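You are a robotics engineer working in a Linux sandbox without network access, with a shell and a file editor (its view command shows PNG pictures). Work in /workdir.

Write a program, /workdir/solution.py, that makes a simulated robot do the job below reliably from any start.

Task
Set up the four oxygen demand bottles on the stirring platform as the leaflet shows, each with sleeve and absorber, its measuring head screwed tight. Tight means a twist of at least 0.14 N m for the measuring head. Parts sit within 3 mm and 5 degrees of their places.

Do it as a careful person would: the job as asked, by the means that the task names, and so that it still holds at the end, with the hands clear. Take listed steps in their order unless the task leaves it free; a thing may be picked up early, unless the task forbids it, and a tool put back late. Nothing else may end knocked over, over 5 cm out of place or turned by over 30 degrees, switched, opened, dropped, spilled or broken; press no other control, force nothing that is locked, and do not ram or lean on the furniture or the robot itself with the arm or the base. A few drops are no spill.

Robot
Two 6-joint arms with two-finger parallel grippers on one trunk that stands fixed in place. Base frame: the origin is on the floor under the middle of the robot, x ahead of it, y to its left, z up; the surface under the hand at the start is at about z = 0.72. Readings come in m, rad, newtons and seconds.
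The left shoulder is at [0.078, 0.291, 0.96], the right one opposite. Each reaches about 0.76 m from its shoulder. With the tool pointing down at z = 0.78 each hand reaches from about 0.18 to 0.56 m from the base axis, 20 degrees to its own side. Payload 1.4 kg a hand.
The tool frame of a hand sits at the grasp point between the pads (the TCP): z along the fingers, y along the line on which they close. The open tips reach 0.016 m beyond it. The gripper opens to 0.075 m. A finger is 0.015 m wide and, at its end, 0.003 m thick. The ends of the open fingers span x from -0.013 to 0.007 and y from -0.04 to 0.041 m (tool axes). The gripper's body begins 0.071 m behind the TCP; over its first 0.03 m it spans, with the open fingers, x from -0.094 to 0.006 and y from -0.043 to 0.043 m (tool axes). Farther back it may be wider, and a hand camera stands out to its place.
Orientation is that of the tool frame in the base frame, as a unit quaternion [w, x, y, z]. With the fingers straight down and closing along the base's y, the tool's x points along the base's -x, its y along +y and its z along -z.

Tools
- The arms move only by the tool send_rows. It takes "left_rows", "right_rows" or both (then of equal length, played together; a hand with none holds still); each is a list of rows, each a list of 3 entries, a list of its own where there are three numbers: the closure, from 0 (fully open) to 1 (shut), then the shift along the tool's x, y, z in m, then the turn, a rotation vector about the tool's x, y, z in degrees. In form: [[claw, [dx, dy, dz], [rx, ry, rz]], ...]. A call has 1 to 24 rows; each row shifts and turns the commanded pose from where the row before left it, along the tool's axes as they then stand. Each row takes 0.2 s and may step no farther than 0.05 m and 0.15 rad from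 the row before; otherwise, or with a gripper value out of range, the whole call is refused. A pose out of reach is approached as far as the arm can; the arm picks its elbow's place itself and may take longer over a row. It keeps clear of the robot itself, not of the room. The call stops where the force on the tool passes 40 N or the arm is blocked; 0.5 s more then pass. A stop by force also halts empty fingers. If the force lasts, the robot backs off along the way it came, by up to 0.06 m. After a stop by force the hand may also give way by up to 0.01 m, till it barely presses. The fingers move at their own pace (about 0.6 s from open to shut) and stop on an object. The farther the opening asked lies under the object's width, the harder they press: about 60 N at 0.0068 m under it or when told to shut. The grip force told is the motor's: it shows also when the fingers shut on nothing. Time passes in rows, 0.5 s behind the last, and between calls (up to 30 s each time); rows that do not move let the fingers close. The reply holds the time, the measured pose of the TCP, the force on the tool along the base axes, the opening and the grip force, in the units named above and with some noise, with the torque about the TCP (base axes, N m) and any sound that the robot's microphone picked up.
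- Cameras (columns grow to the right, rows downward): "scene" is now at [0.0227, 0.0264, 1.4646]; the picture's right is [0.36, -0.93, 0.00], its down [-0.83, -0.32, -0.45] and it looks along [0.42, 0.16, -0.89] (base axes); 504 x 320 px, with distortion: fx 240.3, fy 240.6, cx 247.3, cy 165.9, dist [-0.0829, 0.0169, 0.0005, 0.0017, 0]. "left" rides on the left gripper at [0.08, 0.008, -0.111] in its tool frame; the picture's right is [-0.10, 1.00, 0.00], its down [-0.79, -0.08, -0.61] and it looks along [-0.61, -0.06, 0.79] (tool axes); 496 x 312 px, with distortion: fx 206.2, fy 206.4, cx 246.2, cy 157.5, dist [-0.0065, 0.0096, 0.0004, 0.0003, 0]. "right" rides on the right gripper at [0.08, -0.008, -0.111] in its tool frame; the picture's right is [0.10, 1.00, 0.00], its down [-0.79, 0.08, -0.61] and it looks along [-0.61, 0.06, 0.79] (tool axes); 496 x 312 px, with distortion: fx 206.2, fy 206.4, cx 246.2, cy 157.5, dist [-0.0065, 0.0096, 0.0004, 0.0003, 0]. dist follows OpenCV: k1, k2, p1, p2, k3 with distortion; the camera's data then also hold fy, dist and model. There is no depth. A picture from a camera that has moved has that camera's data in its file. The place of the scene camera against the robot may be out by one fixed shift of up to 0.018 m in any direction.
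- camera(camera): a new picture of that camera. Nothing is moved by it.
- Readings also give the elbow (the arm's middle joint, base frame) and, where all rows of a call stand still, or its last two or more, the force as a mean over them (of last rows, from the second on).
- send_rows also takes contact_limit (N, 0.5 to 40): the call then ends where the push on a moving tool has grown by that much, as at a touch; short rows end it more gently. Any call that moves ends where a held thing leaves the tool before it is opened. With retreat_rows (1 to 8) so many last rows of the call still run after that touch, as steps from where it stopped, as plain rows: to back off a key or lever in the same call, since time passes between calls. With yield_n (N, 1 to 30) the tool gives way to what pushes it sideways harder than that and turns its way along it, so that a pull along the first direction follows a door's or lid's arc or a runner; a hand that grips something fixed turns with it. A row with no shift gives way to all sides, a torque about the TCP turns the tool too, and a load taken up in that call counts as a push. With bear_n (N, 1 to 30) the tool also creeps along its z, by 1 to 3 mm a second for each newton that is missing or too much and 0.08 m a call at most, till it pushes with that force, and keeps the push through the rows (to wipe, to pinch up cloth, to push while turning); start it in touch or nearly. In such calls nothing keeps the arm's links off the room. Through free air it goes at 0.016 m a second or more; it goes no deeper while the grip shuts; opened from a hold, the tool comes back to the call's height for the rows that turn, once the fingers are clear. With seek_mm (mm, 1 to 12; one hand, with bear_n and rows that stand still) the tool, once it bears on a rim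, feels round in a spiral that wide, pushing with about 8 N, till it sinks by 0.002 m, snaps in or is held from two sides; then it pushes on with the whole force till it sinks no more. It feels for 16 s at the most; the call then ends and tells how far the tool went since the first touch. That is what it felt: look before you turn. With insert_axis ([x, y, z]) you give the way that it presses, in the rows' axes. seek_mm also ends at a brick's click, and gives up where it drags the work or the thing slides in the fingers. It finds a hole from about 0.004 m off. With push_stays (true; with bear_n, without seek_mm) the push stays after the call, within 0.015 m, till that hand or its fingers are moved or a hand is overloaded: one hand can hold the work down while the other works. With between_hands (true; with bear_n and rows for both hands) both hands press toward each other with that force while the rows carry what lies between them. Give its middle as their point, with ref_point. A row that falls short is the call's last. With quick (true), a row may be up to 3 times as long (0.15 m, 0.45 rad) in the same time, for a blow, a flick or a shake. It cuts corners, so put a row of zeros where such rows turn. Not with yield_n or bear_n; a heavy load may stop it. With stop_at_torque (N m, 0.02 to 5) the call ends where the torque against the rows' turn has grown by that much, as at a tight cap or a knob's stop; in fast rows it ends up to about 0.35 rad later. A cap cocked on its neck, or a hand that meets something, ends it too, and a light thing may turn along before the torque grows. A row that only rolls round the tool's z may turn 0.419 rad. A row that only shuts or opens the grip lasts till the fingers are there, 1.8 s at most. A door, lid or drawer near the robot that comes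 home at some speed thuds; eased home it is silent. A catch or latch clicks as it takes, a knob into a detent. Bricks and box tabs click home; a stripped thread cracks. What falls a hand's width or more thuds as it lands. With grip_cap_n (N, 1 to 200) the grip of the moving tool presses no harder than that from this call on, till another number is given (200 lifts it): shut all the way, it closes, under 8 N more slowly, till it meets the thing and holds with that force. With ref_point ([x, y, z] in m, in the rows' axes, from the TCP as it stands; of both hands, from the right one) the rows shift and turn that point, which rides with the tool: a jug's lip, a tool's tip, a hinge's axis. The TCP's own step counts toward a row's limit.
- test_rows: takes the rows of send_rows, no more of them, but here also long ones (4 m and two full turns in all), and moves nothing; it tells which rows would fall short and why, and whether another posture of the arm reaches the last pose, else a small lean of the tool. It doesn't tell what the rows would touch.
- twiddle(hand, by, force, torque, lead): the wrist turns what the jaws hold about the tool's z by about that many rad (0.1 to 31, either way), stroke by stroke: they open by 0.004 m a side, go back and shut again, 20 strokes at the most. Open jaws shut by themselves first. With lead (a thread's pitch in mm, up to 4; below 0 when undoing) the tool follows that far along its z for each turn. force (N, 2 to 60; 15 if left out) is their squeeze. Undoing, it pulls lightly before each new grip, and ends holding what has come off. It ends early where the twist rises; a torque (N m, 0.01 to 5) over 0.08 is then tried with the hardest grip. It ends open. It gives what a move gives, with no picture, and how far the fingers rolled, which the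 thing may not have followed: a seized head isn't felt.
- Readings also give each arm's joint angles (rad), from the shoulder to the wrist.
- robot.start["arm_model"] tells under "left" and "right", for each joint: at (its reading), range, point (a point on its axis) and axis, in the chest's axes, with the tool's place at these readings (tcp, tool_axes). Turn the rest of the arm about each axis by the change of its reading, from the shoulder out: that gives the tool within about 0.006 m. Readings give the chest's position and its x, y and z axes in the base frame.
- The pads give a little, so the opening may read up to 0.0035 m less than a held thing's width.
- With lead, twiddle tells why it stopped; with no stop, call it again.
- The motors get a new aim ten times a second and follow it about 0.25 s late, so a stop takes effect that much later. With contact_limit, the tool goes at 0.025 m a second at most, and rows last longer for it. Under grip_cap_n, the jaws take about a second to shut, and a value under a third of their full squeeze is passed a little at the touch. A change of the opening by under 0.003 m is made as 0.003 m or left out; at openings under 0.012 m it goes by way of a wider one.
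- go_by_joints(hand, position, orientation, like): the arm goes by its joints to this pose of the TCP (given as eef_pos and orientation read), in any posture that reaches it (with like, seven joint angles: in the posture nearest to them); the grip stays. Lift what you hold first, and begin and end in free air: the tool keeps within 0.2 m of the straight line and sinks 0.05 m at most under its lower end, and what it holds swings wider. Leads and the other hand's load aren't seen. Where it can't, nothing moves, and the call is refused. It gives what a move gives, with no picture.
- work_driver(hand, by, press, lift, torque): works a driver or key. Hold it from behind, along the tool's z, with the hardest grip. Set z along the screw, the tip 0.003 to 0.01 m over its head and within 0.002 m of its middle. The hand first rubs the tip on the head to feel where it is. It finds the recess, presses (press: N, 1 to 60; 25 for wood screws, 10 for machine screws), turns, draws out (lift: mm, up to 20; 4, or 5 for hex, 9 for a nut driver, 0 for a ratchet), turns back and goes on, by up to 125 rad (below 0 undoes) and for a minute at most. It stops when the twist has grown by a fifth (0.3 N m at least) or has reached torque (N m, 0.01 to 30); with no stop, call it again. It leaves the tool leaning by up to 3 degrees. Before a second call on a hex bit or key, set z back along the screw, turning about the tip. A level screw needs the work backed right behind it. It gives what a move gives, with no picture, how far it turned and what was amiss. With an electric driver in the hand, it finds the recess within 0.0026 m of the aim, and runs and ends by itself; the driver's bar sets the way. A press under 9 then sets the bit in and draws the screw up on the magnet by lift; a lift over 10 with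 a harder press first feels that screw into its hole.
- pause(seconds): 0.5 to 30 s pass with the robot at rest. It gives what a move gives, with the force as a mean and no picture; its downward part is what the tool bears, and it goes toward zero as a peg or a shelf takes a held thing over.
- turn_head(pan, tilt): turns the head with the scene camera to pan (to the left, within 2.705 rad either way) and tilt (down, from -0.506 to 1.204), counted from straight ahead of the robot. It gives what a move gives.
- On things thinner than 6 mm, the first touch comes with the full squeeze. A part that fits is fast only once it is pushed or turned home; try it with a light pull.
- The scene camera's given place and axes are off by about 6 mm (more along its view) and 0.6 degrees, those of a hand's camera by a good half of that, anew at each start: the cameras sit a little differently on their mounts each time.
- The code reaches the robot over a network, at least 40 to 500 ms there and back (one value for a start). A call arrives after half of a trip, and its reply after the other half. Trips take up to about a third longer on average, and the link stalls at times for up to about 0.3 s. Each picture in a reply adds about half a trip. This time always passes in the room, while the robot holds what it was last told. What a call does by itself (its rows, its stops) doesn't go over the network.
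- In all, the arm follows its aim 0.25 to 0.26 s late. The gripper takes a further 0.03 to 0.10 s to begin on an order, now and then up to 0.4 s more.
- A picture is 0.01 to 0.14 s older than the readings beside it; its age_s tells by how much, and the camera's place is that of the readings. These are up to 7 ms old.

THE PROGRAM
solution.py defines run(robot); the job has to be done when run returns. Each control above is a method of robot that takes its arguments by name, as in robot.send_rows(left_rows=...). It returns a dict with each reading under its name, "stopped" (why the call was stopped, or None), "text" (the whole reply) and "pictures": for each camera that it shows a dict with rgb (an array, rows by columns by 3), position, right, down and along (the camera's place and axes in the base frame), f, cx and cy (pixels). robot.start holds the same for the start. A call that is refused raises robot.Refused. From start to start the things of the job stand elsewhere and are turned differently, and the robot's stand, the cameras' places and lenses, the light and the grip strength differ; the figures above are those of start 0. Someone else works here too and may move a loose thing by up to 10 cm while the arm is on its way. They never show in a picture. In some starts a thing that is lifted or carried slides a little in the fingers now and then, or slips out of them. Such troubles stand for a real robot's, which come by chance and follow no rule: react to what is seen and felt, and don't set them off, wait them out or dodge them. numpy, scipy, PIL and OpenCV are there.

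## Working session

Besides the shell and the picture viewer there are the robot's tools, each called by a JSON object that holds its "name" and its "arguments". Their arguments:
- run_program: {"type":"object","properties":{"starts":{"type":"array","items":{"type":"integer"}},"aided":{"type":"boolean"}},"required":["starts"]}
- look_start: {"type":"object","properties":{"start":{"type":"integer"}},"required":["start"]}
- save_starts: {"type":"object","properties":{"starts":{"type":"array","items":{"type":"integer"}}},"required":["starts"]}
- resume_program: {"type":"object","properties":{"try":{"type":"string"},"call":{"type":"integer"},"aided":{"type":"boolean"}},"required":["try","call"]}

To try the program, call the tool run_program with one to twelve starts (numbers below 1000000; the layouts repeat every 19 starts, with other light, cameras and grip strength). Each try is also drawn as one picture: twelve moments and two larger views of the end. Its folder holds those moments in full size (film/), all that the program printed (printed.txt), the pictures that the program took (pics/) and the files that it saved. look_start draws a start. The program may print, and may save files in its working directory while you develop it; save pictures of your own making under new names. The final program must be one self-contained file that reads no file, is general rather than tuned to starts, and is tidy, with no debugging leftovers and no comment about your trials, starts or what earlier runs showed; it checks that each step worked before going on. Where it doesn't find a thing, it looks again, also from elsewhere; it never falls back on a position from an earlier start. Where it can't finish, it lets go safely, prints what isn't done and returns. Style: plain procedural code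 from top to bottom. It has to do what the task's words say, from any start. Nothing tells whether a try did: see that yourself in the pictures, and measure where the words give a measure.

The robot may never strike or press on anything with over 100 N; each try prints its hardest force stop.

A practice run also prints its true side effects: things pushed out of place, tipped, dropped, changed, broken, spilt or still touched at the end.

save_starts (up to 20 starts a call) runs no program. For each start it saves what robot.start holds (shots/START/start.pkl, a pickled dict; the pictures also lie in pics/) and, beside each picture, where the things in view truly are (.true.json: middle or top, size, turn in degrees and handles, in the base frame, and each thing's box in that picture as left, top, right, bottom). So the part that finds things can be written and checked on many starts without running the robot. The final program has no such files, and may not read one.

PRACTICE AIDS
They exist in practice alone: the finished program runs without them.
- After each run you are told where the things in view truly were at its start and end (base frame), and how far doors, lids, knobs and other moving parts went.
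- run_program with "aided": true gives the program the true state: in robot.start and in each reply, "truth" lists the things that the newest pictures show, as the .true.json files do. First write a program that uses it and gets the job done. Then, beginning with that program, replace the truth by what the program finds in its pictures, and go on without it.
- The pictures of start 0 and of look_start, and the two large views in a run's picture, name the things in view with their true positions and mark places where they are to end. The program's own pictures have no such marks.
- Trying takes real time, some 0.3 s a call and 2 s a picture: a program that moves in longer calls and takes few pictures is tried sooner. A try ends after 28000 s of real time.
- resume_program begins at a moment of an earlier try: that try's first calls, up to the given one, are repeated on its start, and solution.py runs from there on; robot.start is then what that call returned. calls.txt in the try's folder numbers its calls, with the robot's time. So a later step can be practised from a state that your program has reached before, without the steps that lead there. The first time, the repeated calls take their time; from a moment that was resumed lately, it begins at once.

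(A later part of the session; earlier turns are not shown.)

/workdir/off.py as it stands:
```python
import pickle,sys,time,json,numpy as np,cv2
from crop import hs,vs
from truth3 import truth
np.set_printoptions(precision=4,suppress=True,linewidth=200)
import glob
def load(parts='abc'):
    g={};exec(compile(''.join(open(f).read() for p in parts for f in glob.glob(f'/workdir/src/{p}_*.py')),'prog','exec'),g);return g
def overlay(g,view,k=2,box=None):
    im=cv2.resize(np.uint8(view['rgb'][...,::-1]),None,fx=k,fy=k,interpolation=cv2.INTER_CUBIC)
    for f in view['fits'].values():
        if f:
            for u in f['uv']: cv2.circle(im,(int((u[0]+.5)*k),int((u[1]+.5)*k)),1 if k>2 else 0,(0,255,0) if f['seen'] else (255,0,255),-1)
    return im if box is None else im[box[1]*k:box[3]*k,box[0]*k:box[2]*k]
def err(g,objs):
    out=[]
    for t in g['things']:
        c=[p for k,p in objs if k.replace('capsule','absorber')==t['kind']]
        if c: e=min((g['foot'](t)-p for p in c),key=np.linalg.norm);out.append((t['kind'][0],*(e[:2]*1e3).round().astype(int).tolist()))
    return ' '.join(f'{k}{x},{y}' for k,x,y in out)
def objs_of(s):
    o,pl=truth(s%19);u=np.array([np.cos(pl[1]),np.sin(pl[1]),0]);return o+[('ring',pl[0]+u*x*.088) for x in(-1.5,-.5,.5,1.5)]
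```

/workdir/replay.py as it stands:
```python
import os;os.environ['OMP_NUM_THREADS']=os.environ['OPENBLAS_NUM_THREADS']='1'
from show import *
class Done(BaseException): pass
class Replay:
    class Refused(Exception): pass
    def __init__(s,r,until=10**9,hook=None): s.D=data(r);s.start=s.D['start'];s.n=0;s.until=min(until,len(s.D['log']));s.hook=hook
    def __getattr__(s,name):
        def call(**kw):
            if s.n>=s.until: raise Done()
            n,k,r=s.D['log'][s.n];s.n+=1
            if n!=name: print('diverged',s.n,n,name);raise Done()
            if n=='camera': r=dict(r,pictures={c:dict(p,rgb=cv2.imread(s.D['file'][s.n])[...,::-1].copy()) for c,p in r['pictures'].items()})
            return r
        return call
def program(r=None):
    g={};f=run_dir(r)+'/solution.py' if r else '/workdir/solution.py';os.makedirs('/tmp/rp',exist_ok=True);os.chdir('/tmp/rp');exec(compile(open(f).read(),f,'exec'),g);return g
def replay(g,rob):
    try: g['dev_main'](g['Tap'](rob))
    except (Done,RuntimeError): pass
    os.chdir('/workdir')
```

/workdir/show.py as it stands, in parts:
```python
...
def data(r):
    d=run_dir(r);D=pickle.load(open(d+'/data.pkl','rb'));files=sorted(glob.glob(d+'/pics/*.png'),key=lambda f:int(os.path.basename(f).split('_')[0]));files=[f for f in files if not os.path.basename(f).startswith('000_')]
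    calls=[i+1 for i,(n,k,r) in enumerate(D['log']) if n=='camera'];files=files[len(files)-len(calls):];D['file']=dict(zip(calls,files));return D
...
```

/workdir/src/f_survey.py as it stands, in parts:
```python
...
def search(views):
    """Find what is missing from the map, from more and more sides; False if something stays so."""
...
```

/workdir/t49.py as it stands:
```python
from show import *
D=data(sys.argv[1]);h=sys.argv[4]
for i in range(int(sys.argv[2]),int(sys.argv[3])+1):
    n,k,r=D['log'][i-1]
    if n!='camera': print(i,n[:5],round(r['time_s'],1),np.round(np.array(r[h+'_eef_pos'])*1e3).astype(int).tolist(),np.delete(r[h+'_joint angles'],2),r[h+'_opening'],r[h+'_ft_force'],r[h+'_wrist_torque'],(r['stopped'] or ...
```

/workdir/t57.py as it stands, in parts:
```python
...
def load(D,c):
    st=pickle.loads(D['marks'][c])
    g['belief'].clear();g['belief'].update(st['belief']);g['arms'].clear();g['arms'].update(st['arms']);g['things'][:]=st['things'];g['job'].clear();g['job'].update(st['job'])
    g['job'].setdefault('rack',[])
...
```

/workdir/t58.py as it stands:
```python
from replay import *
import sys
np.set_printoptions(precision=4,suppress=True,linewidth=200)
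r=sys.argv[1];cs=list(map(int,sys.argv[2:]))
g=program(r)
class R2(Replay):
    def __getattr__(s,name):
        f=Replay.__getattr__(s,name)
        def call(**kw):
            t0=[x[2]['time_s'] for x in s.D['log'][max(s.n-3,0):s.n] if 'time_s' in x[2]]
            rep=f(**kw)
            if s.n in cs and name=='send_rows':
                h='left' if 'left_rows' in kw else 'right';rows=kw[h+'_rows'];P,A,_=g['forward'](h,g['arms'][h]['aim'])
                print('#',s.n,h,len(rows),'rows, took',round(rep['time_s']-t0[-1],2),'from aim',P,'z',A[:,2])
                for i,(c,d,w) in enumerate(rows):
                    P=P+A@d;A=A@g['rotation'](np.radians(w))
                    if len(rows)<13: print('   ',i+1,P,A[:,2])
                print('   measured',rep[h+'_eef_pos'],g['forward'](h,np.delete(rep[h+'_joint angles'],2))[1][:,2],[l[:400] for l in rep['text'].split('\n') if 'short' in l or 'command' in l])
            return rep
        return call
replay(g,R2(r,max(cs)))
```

```bash
cd /workdir && grep -v "look\|let_go" runs/046_start5728/dev.txt | cut -c1-260 | sed -n 1,200p | tail -130 | head -90; ls runs/046_start5728 runs/046_start5728/film
```

```text
#6 new r0 [0.635 0.145 0.748]
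#6 new r1 [0.635 0.055 0.748]
#6 new r2 [ 0.635 -0.035  0.748]
#6 new r3 [ 0.635 -0.13   0.748]
#6 new h4 [ 0.765 -0.365  0.72 ]
#6 new h5 [ 0.405 -0.175  0.72 ]
#6 new h6 [ 0.65  -0.335  0.72 ]
#6 new h7 [ 0.575 -0.24   0.72 ]
#6 new s8 [0.355 0.105 0.72 ]
#6 new s9 [0.505 0.2   0.72 ]
#6 new s10 [0.37  0.325 0.72 ]
#6 new b11 [0.555 0.445 0.72 ]
#6 new b12 [0.615 0.29  0.72 ]
#6 new b13 [0.42  0.465 0.72 ]
#6 new b14 [0.76 0.49 0.72]
#26 new s15 [0.62 0.51 0.72]
#26 new a16 [ 0.4275 -0.06    0.727 ]
#26 new a17 [ 0.4025 -0.095   0.727 ]
#26 new a18 [ 0.45  -0.025  0.727]
#26 new a19 [0.4725 0.0125 0.727 ]
#26 CARRY b14 [0.7458 0.4831 0.7199] r3 left [ 64.  23. -37.] 0.7
#39 close_in True left b14 [-0.4, 0.1, -3.7]
#41 take True b14 open 0.0552 55.8
#59 line_up True b14 err [-1.6, -0.2, 0.2] in hand [-3.1, -0.5, -72.1] [-0.3  1.2] open 0.0552 TRUE  dz -1.2 tilt 1
#77 line_up True b14 err [0.3, -0.1, 0.0] in hand [-4.8, -0.6, -71.9] [-0.4  2.1] open 0.0552 TRUE  dz -2.0 tilt 2
#80 lower False [6.9, -3.0, 7.2]
#93 line_up True b14 err [1.7, -0.9, 1.9] in hand [-3.4, -0.8, -71.6] [-0.4  1.7] open 0.0552 TRUE  dz -2.8 tilt 3
#103 line_up True b14 err [-0.6, 0.2, -0.2] in hand [-4.6, -0.8, -71.4] [-0.5  2.4] open 0.0552 TRUE  dz -1.8 tilt 2
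#106 lower False [6.5, -3.5, 7.3]
#136 line_up True b14 err [-1.4, -0.7, -0.5] in hand [-11.2, -0.7, -71.1] [-0.4  7.9] open 0.055 TRUE  dz -1.5 tilt 2
#147 line_up True b14 err [-0.3, -0.3, -0.7] in hand [-13.3, -0.7, -70.6] [-0.4  9.2] open 0.055 TRUE  dz -3.3 tilt 4
#150 lower False [7.2, -4.7, 7.4]
#170 line_up True b14 err [-1.4, 0.8, 0.2] in hand [-11.7, -0.7, -70.8] [-0.2  8.8] open 0.055 TRUE  dz -1.3 tilt 1
#176 line_up True b14 err [-0.1, 0.9, -0.1] in hand [-12.5, -0.6, -70.7] [-0.2  9.2] open 0.055 TRUE  dz -3.0 tilt 2
#179 lower False [7.7, -4.6, 7.1]
#227 line_up False b14 err [3.1, -0.4, 9.5] in hand [-24.3, -0.6, -69.0] [-0.3 19.3] open 0.0547 TRUE  dz -1.3 tilt 2
#230 lower False [18.5, 3.6, 38.5]
#232 >> ["left hand out of reach, approached as far as the arm can: row 1 (row 1: the arm can't take that pose from this posture; short by 0.0 m and 0.052 rad)", 'the left forearm leant on something, up to 11 N']
#235 RECOVER b14
#235 CARRY b14 [0.7481 0.4866 0.72  ] r3 left [ 68.  23. -13.] 1.7
#271 close_in False left b14 [5.4, 1.7, 91.3]
#271 take False b14 open 0.0747 0.1
#271 RECOVER b14
#271 CARRY b14 [0.7469 0.4841 0.7203] r3 left [ 64.  15. -53.] 2.9
#273 >> ['left hand out of reach, approached as far as the arm can: row 1 (row 1: the arm is stretched; short by 0.003 m and 0.035 rad)']
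#273 TRAVEL FAILED left [0.7469 0.4848 0.8773] [0.7539 0.4848 0.899 ]
#273 close_in False left b14 [7.0, 0.1, 101.7]
#273 take False b14 open 0.0747 0.1
#273 RECOVER b14
#273 CARRY b14 [0.7469 0.4841 0.7203] r3 left [ 68.  39. -13.] 3.7
#275 >> ['left hand out of reach, approached as far as the arm can: row 1 (row 1: the arm is stretched; short by 0.004 m and 0.035 rad)']
#275 TRAVEL FAILED left [0.7469 0.4848 0.8773] [0.7527 0.484  0.9004]
#275 close_in False left b14 [5.8, -0.7, 103.1]
#275 take False b14 open 0.0747 0.0
#275 RECOVER b14
#275 CARRY b14 [0.7469 0.4841 0.7203] r3 left [ 68.  15. -13.] 5.0
#290 close_in False left b14 [-8.7, -2.7, 60.7]
#290 take False b14 open 0.0747 0.0
#290 RECOVER b14
#290 CARRY b14 [0.7465 0.484  0.7205] r3 left [ 68.  39. -13.] 5.8
#303 close_in True left b14 [-3.8, -0.6, -4.3]
#305 take True b14 open 0.0545 56.1
#306 >> ['left hand out of reach, approached as far as the arm can: row 4 (row 4: the arm is stretched; short by 0.024 m and 0.0 rad)']
#306 TRAVEL FAILED left [ 0.6177 -0.1212  0.8552] [0.7406 0.482  0.9191]
#314 >> ['left hand out of reach, approached as far as the arm can: row 5 (row 5: the arm would meet the other arm; short by 0.006 m and 0.0 rad)']
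#324 line_up False b14 err [34.1, 78.9, 22.6] in hand [1.8, -0.6, -72.5] [-0.6 -1.6] open 0.0545 TRUE  dz -1.6 tilt 2
#326 >> ['left hand out of reach, approached as far as the arm can: row 2 (row 2: the arm would meet the other arm; short by 0.004 m and 0.017 rad)']
#336 line_up False b14 err [34.9, 79.2, 24.1] in hand [2.3, -0.9, -72.6] [-0.8 -2.3] open 0.0545 TRUE  dz -1.0 tilt 3
#338 >> ['left hand out of reach, approached as far as the arm can: row 2 (row 2: the arm would meet the other arm; short by 0.006 m and 0.017 rad)']
#348 line_up False b14 err [32.7, 79.3, 26.8] in hand [1.7, -1.0, -72.6] [-0.8 -1.4] open 0.0545 TRUE  dz -2.8 tilt 3
#350 >> ['left hand out of reach, approached as far as the arm can: row 2 (row 2: the arm would meet the other arm; short by 0.003 m and 0.017 rad)']
#360 line_up False b14 err [29.8, 78.2, 26.6] in hand [0.9, -1.0, -72.6] [-0.9 -0.8] open 0.0545 TRUE  dz -3.5 tilt 4
#365 >> ['left hand out of reach, approached as far as the arm can: row 5 (row 5: the arm is stretched; short by 0.01 m and 0.0 rad)']
#365 TRAVEL FAILED left [0.7459 0.4849 0.8431] [ 0.6418 -0.0402  0.941 ]
#410 line_up False b14 err [-15.4, -3.5, -10.7] in hand [-2.1, -1.0, -71.4] [-1.   1.7] open 0.0538 TRUE  dz -0.8 tilt 2
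#411 lower True [-2.5, -2.1, 3.8]
runs/046_start5728:
calls.txt
data.pkl
dev.txt
film
film.png
pics
printed.txt
solution.py

runs/046_start5728/film:
00_0s.png
01_35s.png
02_59s.png
03_103s.png
04_127s.png
05_177s.png
06_220s.png
07_313s.png
08_390s.png
09_517s.png
10_537s.png
11_556s.png
```

```bash
cd /workdir && python3 t49.py 046_start5728 36 112 left | cut -c1-200 | grep -v camera | head -70; grep -n "leant" runs/046_start57*/dev.txt | head; python3 - <<'E'
import pickle,glob,re
for d in sorted(glob.glob('runs/04[36]_*')):
    D=pickle.load(open(d+'/data.pkl','rb'))
    n=[(i+1,re.search(r'.*leant.*',r['text'])[0][:70]) for i,(_,_,r) in enumerate(D['log']) if 'leant' in r['text']]
    print(d,len(n),n[:3])
E
```

```text
37 send_ 70.5 [745, 487, 791] [-0.237  1.347  0.78  -0.08   1.717  0.093] 0.075 [5.1, 0.8, -0.7] [-0.06, 0.02, 0.01] 
38 send_ 71.6 [743, 487, 789] [-0.237  1.347  0.791 -0.087  1.723  0.093] 0.075 [5.8, 1.7, -0.5] [-0.02, 0.0, 0.0] 
39 send_ 72.8 [744, 488, 790] [-0.237  1.349  0.782 -0.084  1.731  0.093] 0.075 [-8.0, -1.9, 0.8] [-0.01, -0.1, -0.05] 
40 send_ 74.4 [744, 489, 792] [-0.237  1.349  0.78  -0.084  1.731  0.091] 0.0552 [-3.3, -1.0, -0.4] [0.13, -0.11, -0.01] 
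41 send_ 76.5 [744, 490, 829] [-0.237  1.274  0.771  0.002  1.735  0.089] 0.0552 [8.8, 2.1, -7.0] [0.0, -0.11, 0.01] 
42 send_ 82.3 [714, 27, 956] [0.403 1.148 0.538 0.333 1.616 0.038] 0.0552 [-4.0, 1.1, -1.9] [-0.08, -0.06, 0.0] 
43 send_ 85.5 [628, -122, 865] [ 0.639  1.171  0.866 -0.026  1.576  0.016] 0.0552 [0.8, -1.7, -0.8] [0.04, 0.06, 0.0] 
44 send_ 86.5 [628, -122, 865] [ 0.639  1.171  0.866 -0.026  1.576  0.016] 0.0552 [1.7, -0.3, -0.4] [0.01, 0.06, 0.05] 
45 send_ 92.0 [628, -122, 863] [ 0.639  1.171  0.869 -0.028  1.576  0.016] 0.0552 [1.1, -1.5, -1.6] [0.01, 0.04, 0.04] 
46 send_ 93.2 [628, -122, 862] [ 0.639  1.171  0.873 -0.031  1.576  0.016] 0.0552 [0.8, -0.9, -1.0] [0.0, 0.03, 0.03] 
47 send_ 94.3 [627, -121, 853] [ 0.637  1.185  0.871 -0.031  1.566  0.017] 0.0552 [-6.4, 3.6, -1.0] [0.02, 0.02, 0.05] 
48 send_ 95.4 [628, -121, 855] [ 0.637  1.187  0.871 -0.044  1.569  0.017] 0.0552 [-2.5, 2.1, -1.2] [0.03, 0.0, -0.01] 
49 send_ 96.5 [629, -122, 854] [ 0.637  1.189  0.869 -0.044  1.573  0.019] 0.0552 [-11.1, 8.3, -0.4] [-0.02, -0.1, -0.07] 
50 send_ 97.7 [628, -120, 851] [ 0.637  1.192  0.867 -0.037  1.571  0.017] 0.0552 [-11.1, 7.1, -0.8] [-0.08, -0.06, -0.01] 
53 send_ 99.6 [627, -120, 846] [ 0.635  1.19   0.892 -0.059  1.573  0.023] 0.0552 [0.1, 0.7, -1.9] [0.01, -0.03, -0.01] 
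54 send_ 100.7 [625, -118, 842] [ 0.637  1.189  0.906 -0.066  1.573  0.023] 0.0552 [4.2, -3.0, -3.5] [0.04, 0.06, -0.03] 
55 send_ 101.8 [625, -118, 839] [ 0.635  1.189  0.92  -0.082  1.573  0.026] 0.0552 [4.0, -2.6, -4.1] [0.0, -0.02, -0.04] 
56 send_ 102.9 [626, -119, 844] [ 0.635  1.187  0.908 -0.072  1.573  0.026] 0.0552 [-0.9, 0.5, -5.0] [-0.02, -0.07, -0.04] 
57 send_ 104.1 [626, -119, 849] [ 0.635  1.18   0.906 -0.07   1.571  0.026] 0.0552 [4.7, -4.8, -4.9] [0.01, -0.01, 0.02] 
60 send_ 106.0 [626, -120, 846] [ 0.639  1.18   0.932 -0.106  1.58   0.026] 0.0552 [9.6, -6.8, -4.1] [0.06, 0.1, -0.04] 
61 send_ 107.3 [627, -118, 843] [ 0.635  1.182  0.942 -0.12   1.574  0.026] 0.0552 [-6.5, 5.0, -0.8] [0.0, -0.07, 0.01] 
62 send_ 108.4 [627, -118, 843] [ 0.635  1.182  0.941 -0.12   1.576  0.026] 0.0552 [-5.6, 3.3, -1.7] [-0.01, 0.01, 0.05] 
63 send_ 109.6 [627, -118, 843] [ 0.635  1.182  0.941 -0.12   1.576  0.026] 0.0552 [-5.9, 4.6, -2.2] [0.02, -0.03, -0.01] 
64 send_ 110.7 [627, -118, 843] [ 0.635  1.182  0.939 -0.122  1.576  0.026] 0.0552 [-5.6, 4.2, -1.5] [0.02, 0.02, 0.01] 
65 send_ 111.8 [627, -118, 842] [ 0.635  1.183  0.939 -0.122  1.576  0.026] 0.0552 [-5.9, 4.5, -1.5] [0.03, 0.02, 0.01] 
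66 send_ 113.0 [628, -120, 844] [ 0.635  1.185  0.939 -0.134  1.566  0.024] 0.0552 [-6.4, 5.3, -1.6] [-0.03, 0.02, 0.0] 
67 send_ 114.2 [628, -120, 844] [ 0.634  1.183  0.941 -0.136  1.566  0.024] 0.0552 [0.7, -0.8, -1.7] [0.01, -0.02, 0.03] 
68 send_ 115.3 [627, -119, 843] [ 0.634  1.183  0.941 -0.129  1.566  0.024] 0.0552 [-2.4, 1.2, -2.5] [-0.09, -0.03, -0.02] 
69 send_ 116.5 [627, -119, 842] [ 0.634  1.183  0.941 -0.129  1.566  0.024] 0.0552 [-2.0, 1.3, -1.5] [0.0, 0.03, 0.03] 
72 send_ 118.4 [626, -118, 839] [ 0.634  1.183  0.956 -0.138  1.569  0.026] 0.0552 [3.1, -1.8, -2.0] [-0.02, 0.04, -0.05] 
73 send_ 119.6 [626, -118, 839] [ 0.634  1.183  0.956 -0.141  1.573  0.028] 0.0552 [1.6, -1.4, -2.4] [0.05, 0.06, -0.03] 
74 send_ 120.7 [626, -118, 839] [ 0.634  1.183  0.956 -0.141  1.573  0.028] 0.0552 [0.0, 0.2, -3.2] [0.0, 0.01, -0.01] 
75 send_ 121.8 [627, -118, 840] [ 0.634  1.183  0.96  -0.155  1.573  0.028] 0.0552 [1.9, -1.7, -2.4] [0.02, 0.03, -0.05] 
78 send_ 124.4 [626, -119, 836] [ 0.637  1.187  0.979 -0.188  1.576  0.028] 0.0552 [-2.2, 2.5, 1.3] [0.07, 0.07, -0.07] 
79 send_ 127.4 [628, -119, 834] [ 0.635  1.194  0.983 -0.213  1.576  0.028] 0.0552 [-5.4, 3.6, 1.1] [0.08, 0.15, 0.02] 
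80 send_ 130.3 [631, -120, 834] [ 0.635  1.203  0.983 -0.239  1.58   0.028] 0.0552 [-1.2, -0.3, 1.3] [0.12, 0.11, 0.03] 
81 send_ 132.0 [631, -120, 848] [ 0.635  1.178  0.981 -0.222  1.58   0.028] 0.0552 [2.4, -2.1, -4.8] [-0.03, -0.06, 0.01] 
82 send_ 133.1 [631, -121, 851] [ 0.634  1.169  0.981 -0.209  1.573  0.028] 0.0552 [2.0, -1.1, -5.1] [-0.02, -0.05, 0.05] 
83 send_ 134.3 [631, -122, 859] [ 0.635  1.162  0.965 -0.188  1.574  0.026] 0.0552 [-6.2, 4.3, -2.5] [-0.05, -0.07, 0.0] 
84 send_ 135.4 [631, -121, 858] [ 0.634  1.161  0.967 -0.18   1.573  0.024] 0.0552 [5.9, -4.9, -5.1] [0.01, 0.05, -0.01] 
85 send_ 136.5 [629, -120, 855] [ 0.634  1.161  0.965 -0.166  1.566  0.026] 0.0552 [2.5, -1.9, -5.3] [-0.06, -0.08, 0.04] 
86 send_ 137.7 [627, -121, 853] [ 0.637  1.161  0.963 -0.15   1.567  0.024] 0.0552 [3.9, -2.9, -3.2] [0.01, 0.05, 0.0] 
87 send_ 138.8 [626, -119, 850] [ 0.637  1.162  0.962 -0.138  1.578  0.028] 0.0552 [-3.5, 1.9, -0.8] [-0.04, -0.04, -0.02] 
88 send_ 139.9 [626, -120, 850] [ 0.637  1.162  0.963 -0.143  1.576  0.026] 0.0552 [1.3, -0.3, -0.4] [-0.02, 0.04, 0.0] 
89 send_ 141.0 [626, -120, 851] [ 0.637  1.161  0.963 -0.143  1.573  0.024] 0.0552 [2.9, -2.4, -1.7] [0.03, 0.06, 0.02] 
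90 send_ 142.2 [626, -120, 850] [ 0.637  1.162  0.965 -0.143  1.573  0.026] 0.0552 [0.6, -1.0, -1.4] [0.03, 0.01, -0.04] 
91 send_ 143.5 [625, -120, 849] [ 0.639  1.162  0.967 -0.145  1.574  0.026] 0.0552 [2.1, -1.2, -1.1] [0.01, 0.05, 0.01] 
94 send_ 145.6 [624, -119, 843] [ 0.639  1.169  0.974 -0.157  1.574  0.026] 0.0552 [-9.8, 6.0, -0.6] [-0.07, -0.14, -0.01] 
95 send_ 146.7 [625, -118, 837] [ 0.635  1.18   0.972 -0.157  1.573  0.026] 0.0552 [-8.3, 5.7, 0.3] [0.02, -0.02, 0.01] 
96 send_ 147.9 [623, -120, 838] [ 0.641  1.18   0.972 -0.155  1.574  0.026] 0.0552 [-3.8, 2.4, -1.6] [0.0, -0.02, -0.06] 
97 send_ 149.1 [625, -121, 840] [ 0.641  1.182  0.962 -0.154  1.58   0.028] 0.0552 [0.0, 1.4, -1.2] [0.09, 0.01, -0.08] 
98 send_ 150.2 [625, -120, 840] [ 0.639  1.182  0.962 -0.152  1.58   0.028] 0.0552 [-3.4, 2.5, -0.9] [0.03, -0.03, -0.02] 
99 send_ 151.4 [625, -120, 840] [ 0.641  1.182  0.962 -0.154  1.58   0.028] 0.0552 [-0.8, 1.0, -1.1] [0.05, 0.0, -0.02] 
100 send_ 152.5 [624, -119, 838] [ 0.641  1.183  0.958 -0.14   1.583  0.03 ] 0.0552 [-5.5, 4.1, -0.9] [-0.04, -0.05, -0.06] 
101 send_ 153.6 [625, -120, 839] [ 0.641  1.183  0.956 -0.143  1.583  0.03 ] 0.0552 [-2.6, 3.7, -0.9] [-0.02, 0.02, -0.01] 
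104 send_ 156.2 [626, -119, 832] [ 0.635  1.194  0.976 -0.185  1.571  0.028] 0.0552 [-7.8, 5.1, 2.2] [0.13, 0.22, 0.07] 
105 send_ 159.2 [627, -120, 833] [ 0.635  1.194  0.988 -0.22   1.571  0.028] 0.0552 [-0.9, 1.0, 2.5] [0.15, 0.19, -0.02] 
106 send_ 162.1 [629, -121, 834] [ 0.635  1.199  0.99  -0.246  1.569  0.028] 0.0552 [-3.3, 1.4, 2.9] [0.14, 0.17, 0.01] 
107 send_ 163.7 [628, -120, 835] [ 0.634  1.192  0.988 -0.222  1.569  0.028] 0.0552 [1.4, -1.3, -4.3] [0.0, -0.01, 0.07] 
108 send_ 164.8 [628, -122, 851] [ 0.637  1.168  0.981 -0.202  1.569  0.028] 0.055 [-1.9, 0.9, -3.9] [-0.04, -0.05, 0.0] 
109 send_ 165.9 [627, -121, 850] [ 0.637  1.166  0.977 -0.182  1.569  0.028] 0.055 [0.0, 0.3, -4.9] [-0.05, -0.01, -0.02] 
110 send_ 167.1 [627, -120, 853] [ 0.637  1.157  0.977 -0.168  1.576  0.026] 0.055 [2.2, -1.8, -5.0] [-0.05, -0.05, 0.01] 
111 send_ 168.2 [625, -120, 850] [ 0.639  1.159  0.974 -0.15   1.573  0.028] 0.055 [-5.2, 4.3, -3.2] [-0.01, -0.05, 0.03] 
112 send_ 169.4 [625, -120, 850] [ 0.639  1.159  0.974 -0.15   1.574  0.028] 0.055 [-5.0, 4.1, -1.5] [-0.01, 0.0, -0.06] 
runs/046_start5728/dev.txt:91:#232 >> ["left hand out of reach, approached as far as the arm can: row 1 (row 1: the arm can't take that pose from this posture; short by 0.0 m and 0.052 rad)", 'the left forearm leant on something, up to 11 N']
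runs/043_start5702 0 []
runs/043_start5705 0 []
runs/043_start5706 1 [(1005, 'the right forearm leant on something, up to 5 N')]
runs/043_start5707 0 []
runs/043_start5711 0 []
runs/043_start5712 0 []
runs/043_start5713 0 []
runs/043_start5714 0 []
runs/043_start5715 0 []
runs/043_start5718 0 []
runs/046_start5719 0 []
runs/046_start5720 0 []
runs/046_start5721 0 []
runs/046_start5722 0 []
runs/046_start5723 0 []
runs/046_start5725 0 []
runs/046_start5727 0 []
runs/046_start5728 25 [(200, 'the left forearm leant on something, up to 8 N'), (201, 'the left forearm leant on something, up to 8 N'), (202, 'the left forearm leant on something, up to 9 N')]
runs/046_start5729 0 []
runs/046_start5735 2 [(347, 'the left forearm leant on something, up to 13 N'), (348, 'the left forearm leant on something, up to 14 N')]
runs/046_start5736 0 []
runs/046_start5737 0 []
```

View /workdir/runs/046_start5728/film/03_103s.png

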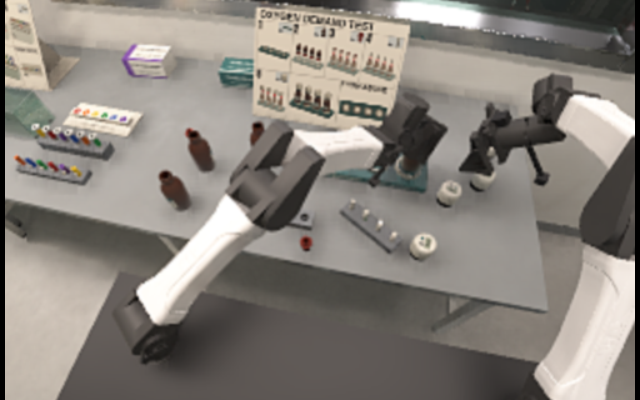

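```bash
cd /workdir && python3 - <<'E'
import pickle,numpy as np
D=pickle.load(open('runs/046_start5728/data.pkl','rb'))
for x in D['start']['truth']:
    if 'platform' in x['name'] or 'ring' in x['name']: print(x)
for c in [58,59,76,77,92,93,102,103,135,146,147,175,176]:
    n,k,r=D['log'][c-1]
    t=r.get('truth') or []
    print(c,n,k,[(x['centre'],x['foot_top_z'],x['tilt']) for x in t if 'bottle' in x['name'] and x['centre'][1]<0])
print(D['state']['things'][3], D['state']['belief']['mean'][D['state']['things'][3]['at']])
E
python3 t58.py 046_start5728 78 79 | cut -c1-300 | head -30; N=1 K=1.6 C=2 python3 show.py 046_start5728 76 77 102 103
```

```text
{'name': 'stirring platform', 'centre': [0.62, 0.016, 0.741], 'size': [0.37, 0.11, 0.042], 'yaw': -90.0, 'tilt': 0, 'foot_top_z': [0.72, 0.762]}
{'name': 'measuring head', 'centre': [0.753, -0.347, 0.747], 'size': [0.052, 0.052, 0.054], 'yaw': -35.0, 'tilt': 0, 'foot_top_z': [0.72, 0.774]}
{'name': 'measuring head', 'centre': [0.396, -0.164, 0.747], 'size': [0.052, 0.052, 0.054], 'yaw': 170.0, 'tilt': 0, 'foot_top_z': [0.72, 0.774]}
{'name': 'measuring head', 'centre': [0.632, -0.316, 0.747], 'size': [0.052, 0.052, 0.054], 'yaw': -176.0, 'tilt': 0, 'foot_top_z': [0.72, 0.774]}
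58 camera {'camera': 'left'} [([0.62, -0.118, 0.836], [0.773, 0.899], 1)]
59 camera {'camera': 'right'} [([0.62, -0.118, 0.836], [0.773, 0.899], 1)]
76 camera {'camera': 'left'} [([0.622, -0.117, 0.828], [0.764, 0.892], 2)]
77 camera {'camera': 'right'} [([0.622, -0.117, 0.828], [0.764, 0.892], 2)]
92 camera {'camera': 'left'} [([0.622, -0.117, 0.838], [0.774, 0.902], 3)]
93 camera {'camera': 'right'} [([0.621, -0.117, 0.838], [0.773, 0.902], 3)]
102 camera {'camera': 'left'} [([0.621, -0.117, 0.827], [0.764, 0.891], 2)]
103 camera {'camera': 'right'} [([0.621, -0.117, 0.827], [0.764, 0.891], 2)]
135 camera {'camera': 'left'} [([0.62, -0.117, 0.835], [0.772, 0.899], 2)]
146 camera {'camera': 'left'} [([0.621, -0.117, 0.827], [0.762, 0.892], 4)]
147 camera {'camera': 'right'} [([0.621, -0.117, 0.827], [0.762, 0.892], 4)]
175 camera {'camera': 'left'} [([0.621, -0.116, 0.828], [0.764, 0.892], 2)]
176 camera {'camera': 'right'} [([0.621, -0.116, 0.828], [0.763, 0.892], 2)]
{'kind': 'ring', 'at': array([57, 58, 59, 60, 61]), 'missed': 0, 'frame': array([[1., 0., 0.],
       [0., 1., 0.],
       [0., 0., 1.]]), 'hand': None, 'on': None, 'tag': 'r3'} [ 6.19329962e-01 -1.19769315e-01  7.47790418e-01  2.99949067e-04
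  3.05836911e-04]
# 78 left 5 rows, took 2.6 from aim [ 0.6383 -0.1231  0.8693] z [ 0.766  -0.5526 -0.3286]
    1 [ 0.6377 -0.1228  0.863 ] [ 0.7653 -0.5521 -0.3308]
    2 [ 0.6369 -0.1224  0.8585] [ 0.7643 -0.5514 -0.3345]
    3 [ 0.6368 -0.1225  0.8559] [ 0.7643 -0.5515 -0.3342]
    4 [ 0.6367 -0.1226  0.8533] [ 0.7644 -0.5516 -0.3339]
    5 [ 0.6366 -0.1227  0.8507] [ 0.7645 -0.5517 -0.3336]
   measured [0.6263, -0.1193, 0.8357] [ 0.7412 -0.542  -0.396 ] []
# 79 left 11 rows, took 3.0 from aim [ 0.6366 -0.1227  0.8507] z [ 0.7645 -0.5517 -0.3336]
    1 [ 0.6368 -0.122   0.8498] [ 0.7665 -0.5478 -0.3351]
    2 [ 0.6378 -0.1224  0.8509] [ 0.7697 -0.5481 -0.3274]
    3 [ 0.6371 -0.1242  0.8512] [ 0.7642 -0.5581 -0.3233]
    4 [ 0.6351 -0.1245  0.848 ] [ 0.7557 -0.5629 -0.3347]
    5 [ 0.6348 -0.1222  0.8447] [ 0.758  -0.5522 -0.3471]
    6 [ 0.6369 -0.1206  0.8453] [ 0.7687 -0.5407 -0.3417]
    7 [ 0.6382 -0.1218  0.8478] [ 0.7722 -0.5445 -0.3276]
    8 [ 0.6373 -0.1236  0.8477] [ 0.7659 -0.5546 -0.3254]
    9 [ 0.6363 -0.1234  0.8455] [ 0.762  -0.5555 -0.3327]
    10 [ 0.6366 -0.1227  0.8447] [ 0.7645 -0.5517 -0.3336]
    11 [ 0.6366 -0.1227  0.8447] [ 0.7645 -0.5517 -0.3336]
   measured [0.6285, -0.1187, 0.834] [ 0.7467 -0.5437 -0.3831] []
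```

View /workdir/v/x.png

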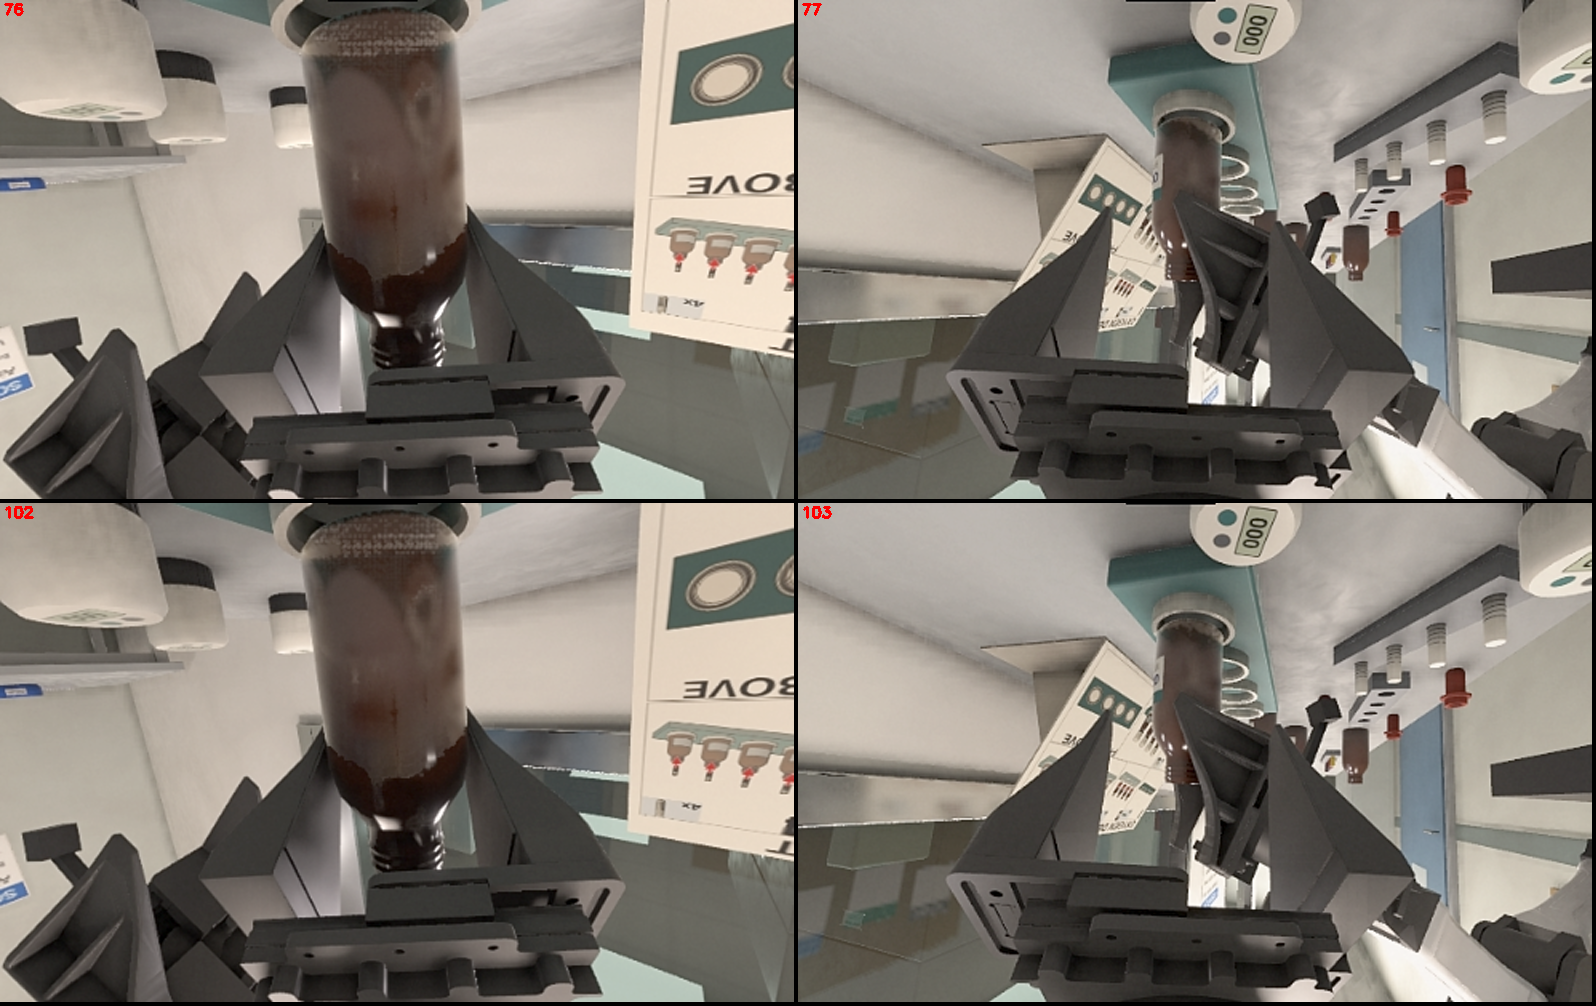

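```bash
cd /workdir && cat show.py | head -40; ls runs/046_start5728/pics | sed -n 1,30p | tr '\n' ' '
```

```text
from off import *
import os
def run_dir(r): return sorted(glob.glob(f'/workdir/runs/{r}*'))[0]
def data(r):
    d=run_dir(r);D=pickle.load(open(d+'/data.pkl','rb'));files=sorted(glob.glob(d+'/pics/*.png'),key=lambda f:int(os.path.basename(f).split('_')[0]));files=[f for f in files if not os.path.basename(f).startswith('000_')]
    calls=[i+1 for i,(n,k,r) in enumerate(D['log']) if n=='camera'];files=files[len(files)-len(calls):];D['file']=dict(zip(calls,files));return D
def pic(D,n,k=2,box=None,dots=True):
    im=cv2.imread(D['file'][n]);im=(255*(im/255.)**.75).astype(np.uint8);im=cv2.resize(im,None,fx=k,fy=k,interpolation=cv2.INTER_CUBIC)
    for name,f in D['fits'].get(n,{}).items() if dots else []:
        c=(0,255,0) if f['seen'] else (255,0,255)
        for u in f['uv']: cv2.circle(im,(int((u[0]+.5)*k),int((u[1]+.5)*k)),1 if k>2 else 0,c,-1)
        u=f['uv'][f['uv'][:,1].argmin()]*k;cv2.putText(im,f"{name} {f.get('score',0)*100:.0f}",(int(u[0])-25,int(u[1])-4),0,.38,(0,255,255),1)
    if box: im=im[int(box[1]*k):int(box[3]*k),int(box[0]*k):int(box[2]*k)].copy()
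    cv2.putText(im,str(n),(3,14),0,.5,(0,0,255),2);return im
if __name__=='__main__':
    a=sys.argv[1:];D=data(a[0]);k=float(os.environ.get('K',1.5));box=eval(os.environ.get('B','None'));c=int(os.environ.get('C',2));ims=[pic(D,int(n),k,box,not os.environ.get('N')) for n in a[1:]]
    cv2.imwrite('/workdir/v/x.png',vs([hs(ims[i:i+c]) for i in range(0,len(ims),c)]))
000_left.json 000_left.png 000_right.json 000_right.png 000_scene.json 000_scene.png 002_left.json 002_left.png 004_right.json 004_right.png 007_scene.json 007_scene.png 009_left.json 009_left.png 012_left.json 012_left.png 014_left.json 014_left.png 017_left.json 017_left.png 022_right.json 022_right.png 025_right.json 025_right.png 027_right.json 027_right.png 030_right.json 030_right.png 039_left.json 039_left.png 
```

```bash
cd /workdir && K=6 C=3 B="(205,35,295,115)" python3 show.py 046_start5728 59 77 103 && cp v/x.png v/x1.png && K=4 C=2 B="(150,0,330,60)" python3 show.py 046_start5728 58 76 && python3 -c "
import cv2,numpy as np
a=cv2.imread('v/x1.png');b=cv2.imread('v/x.png');b=cv2.copyMakeBorder(b,0,0,0,a.shape[1]-b.shape[1],0);cv2.imwrite('v/x.png',np.vstack([a,b]))"
```

```text
(no output)
```

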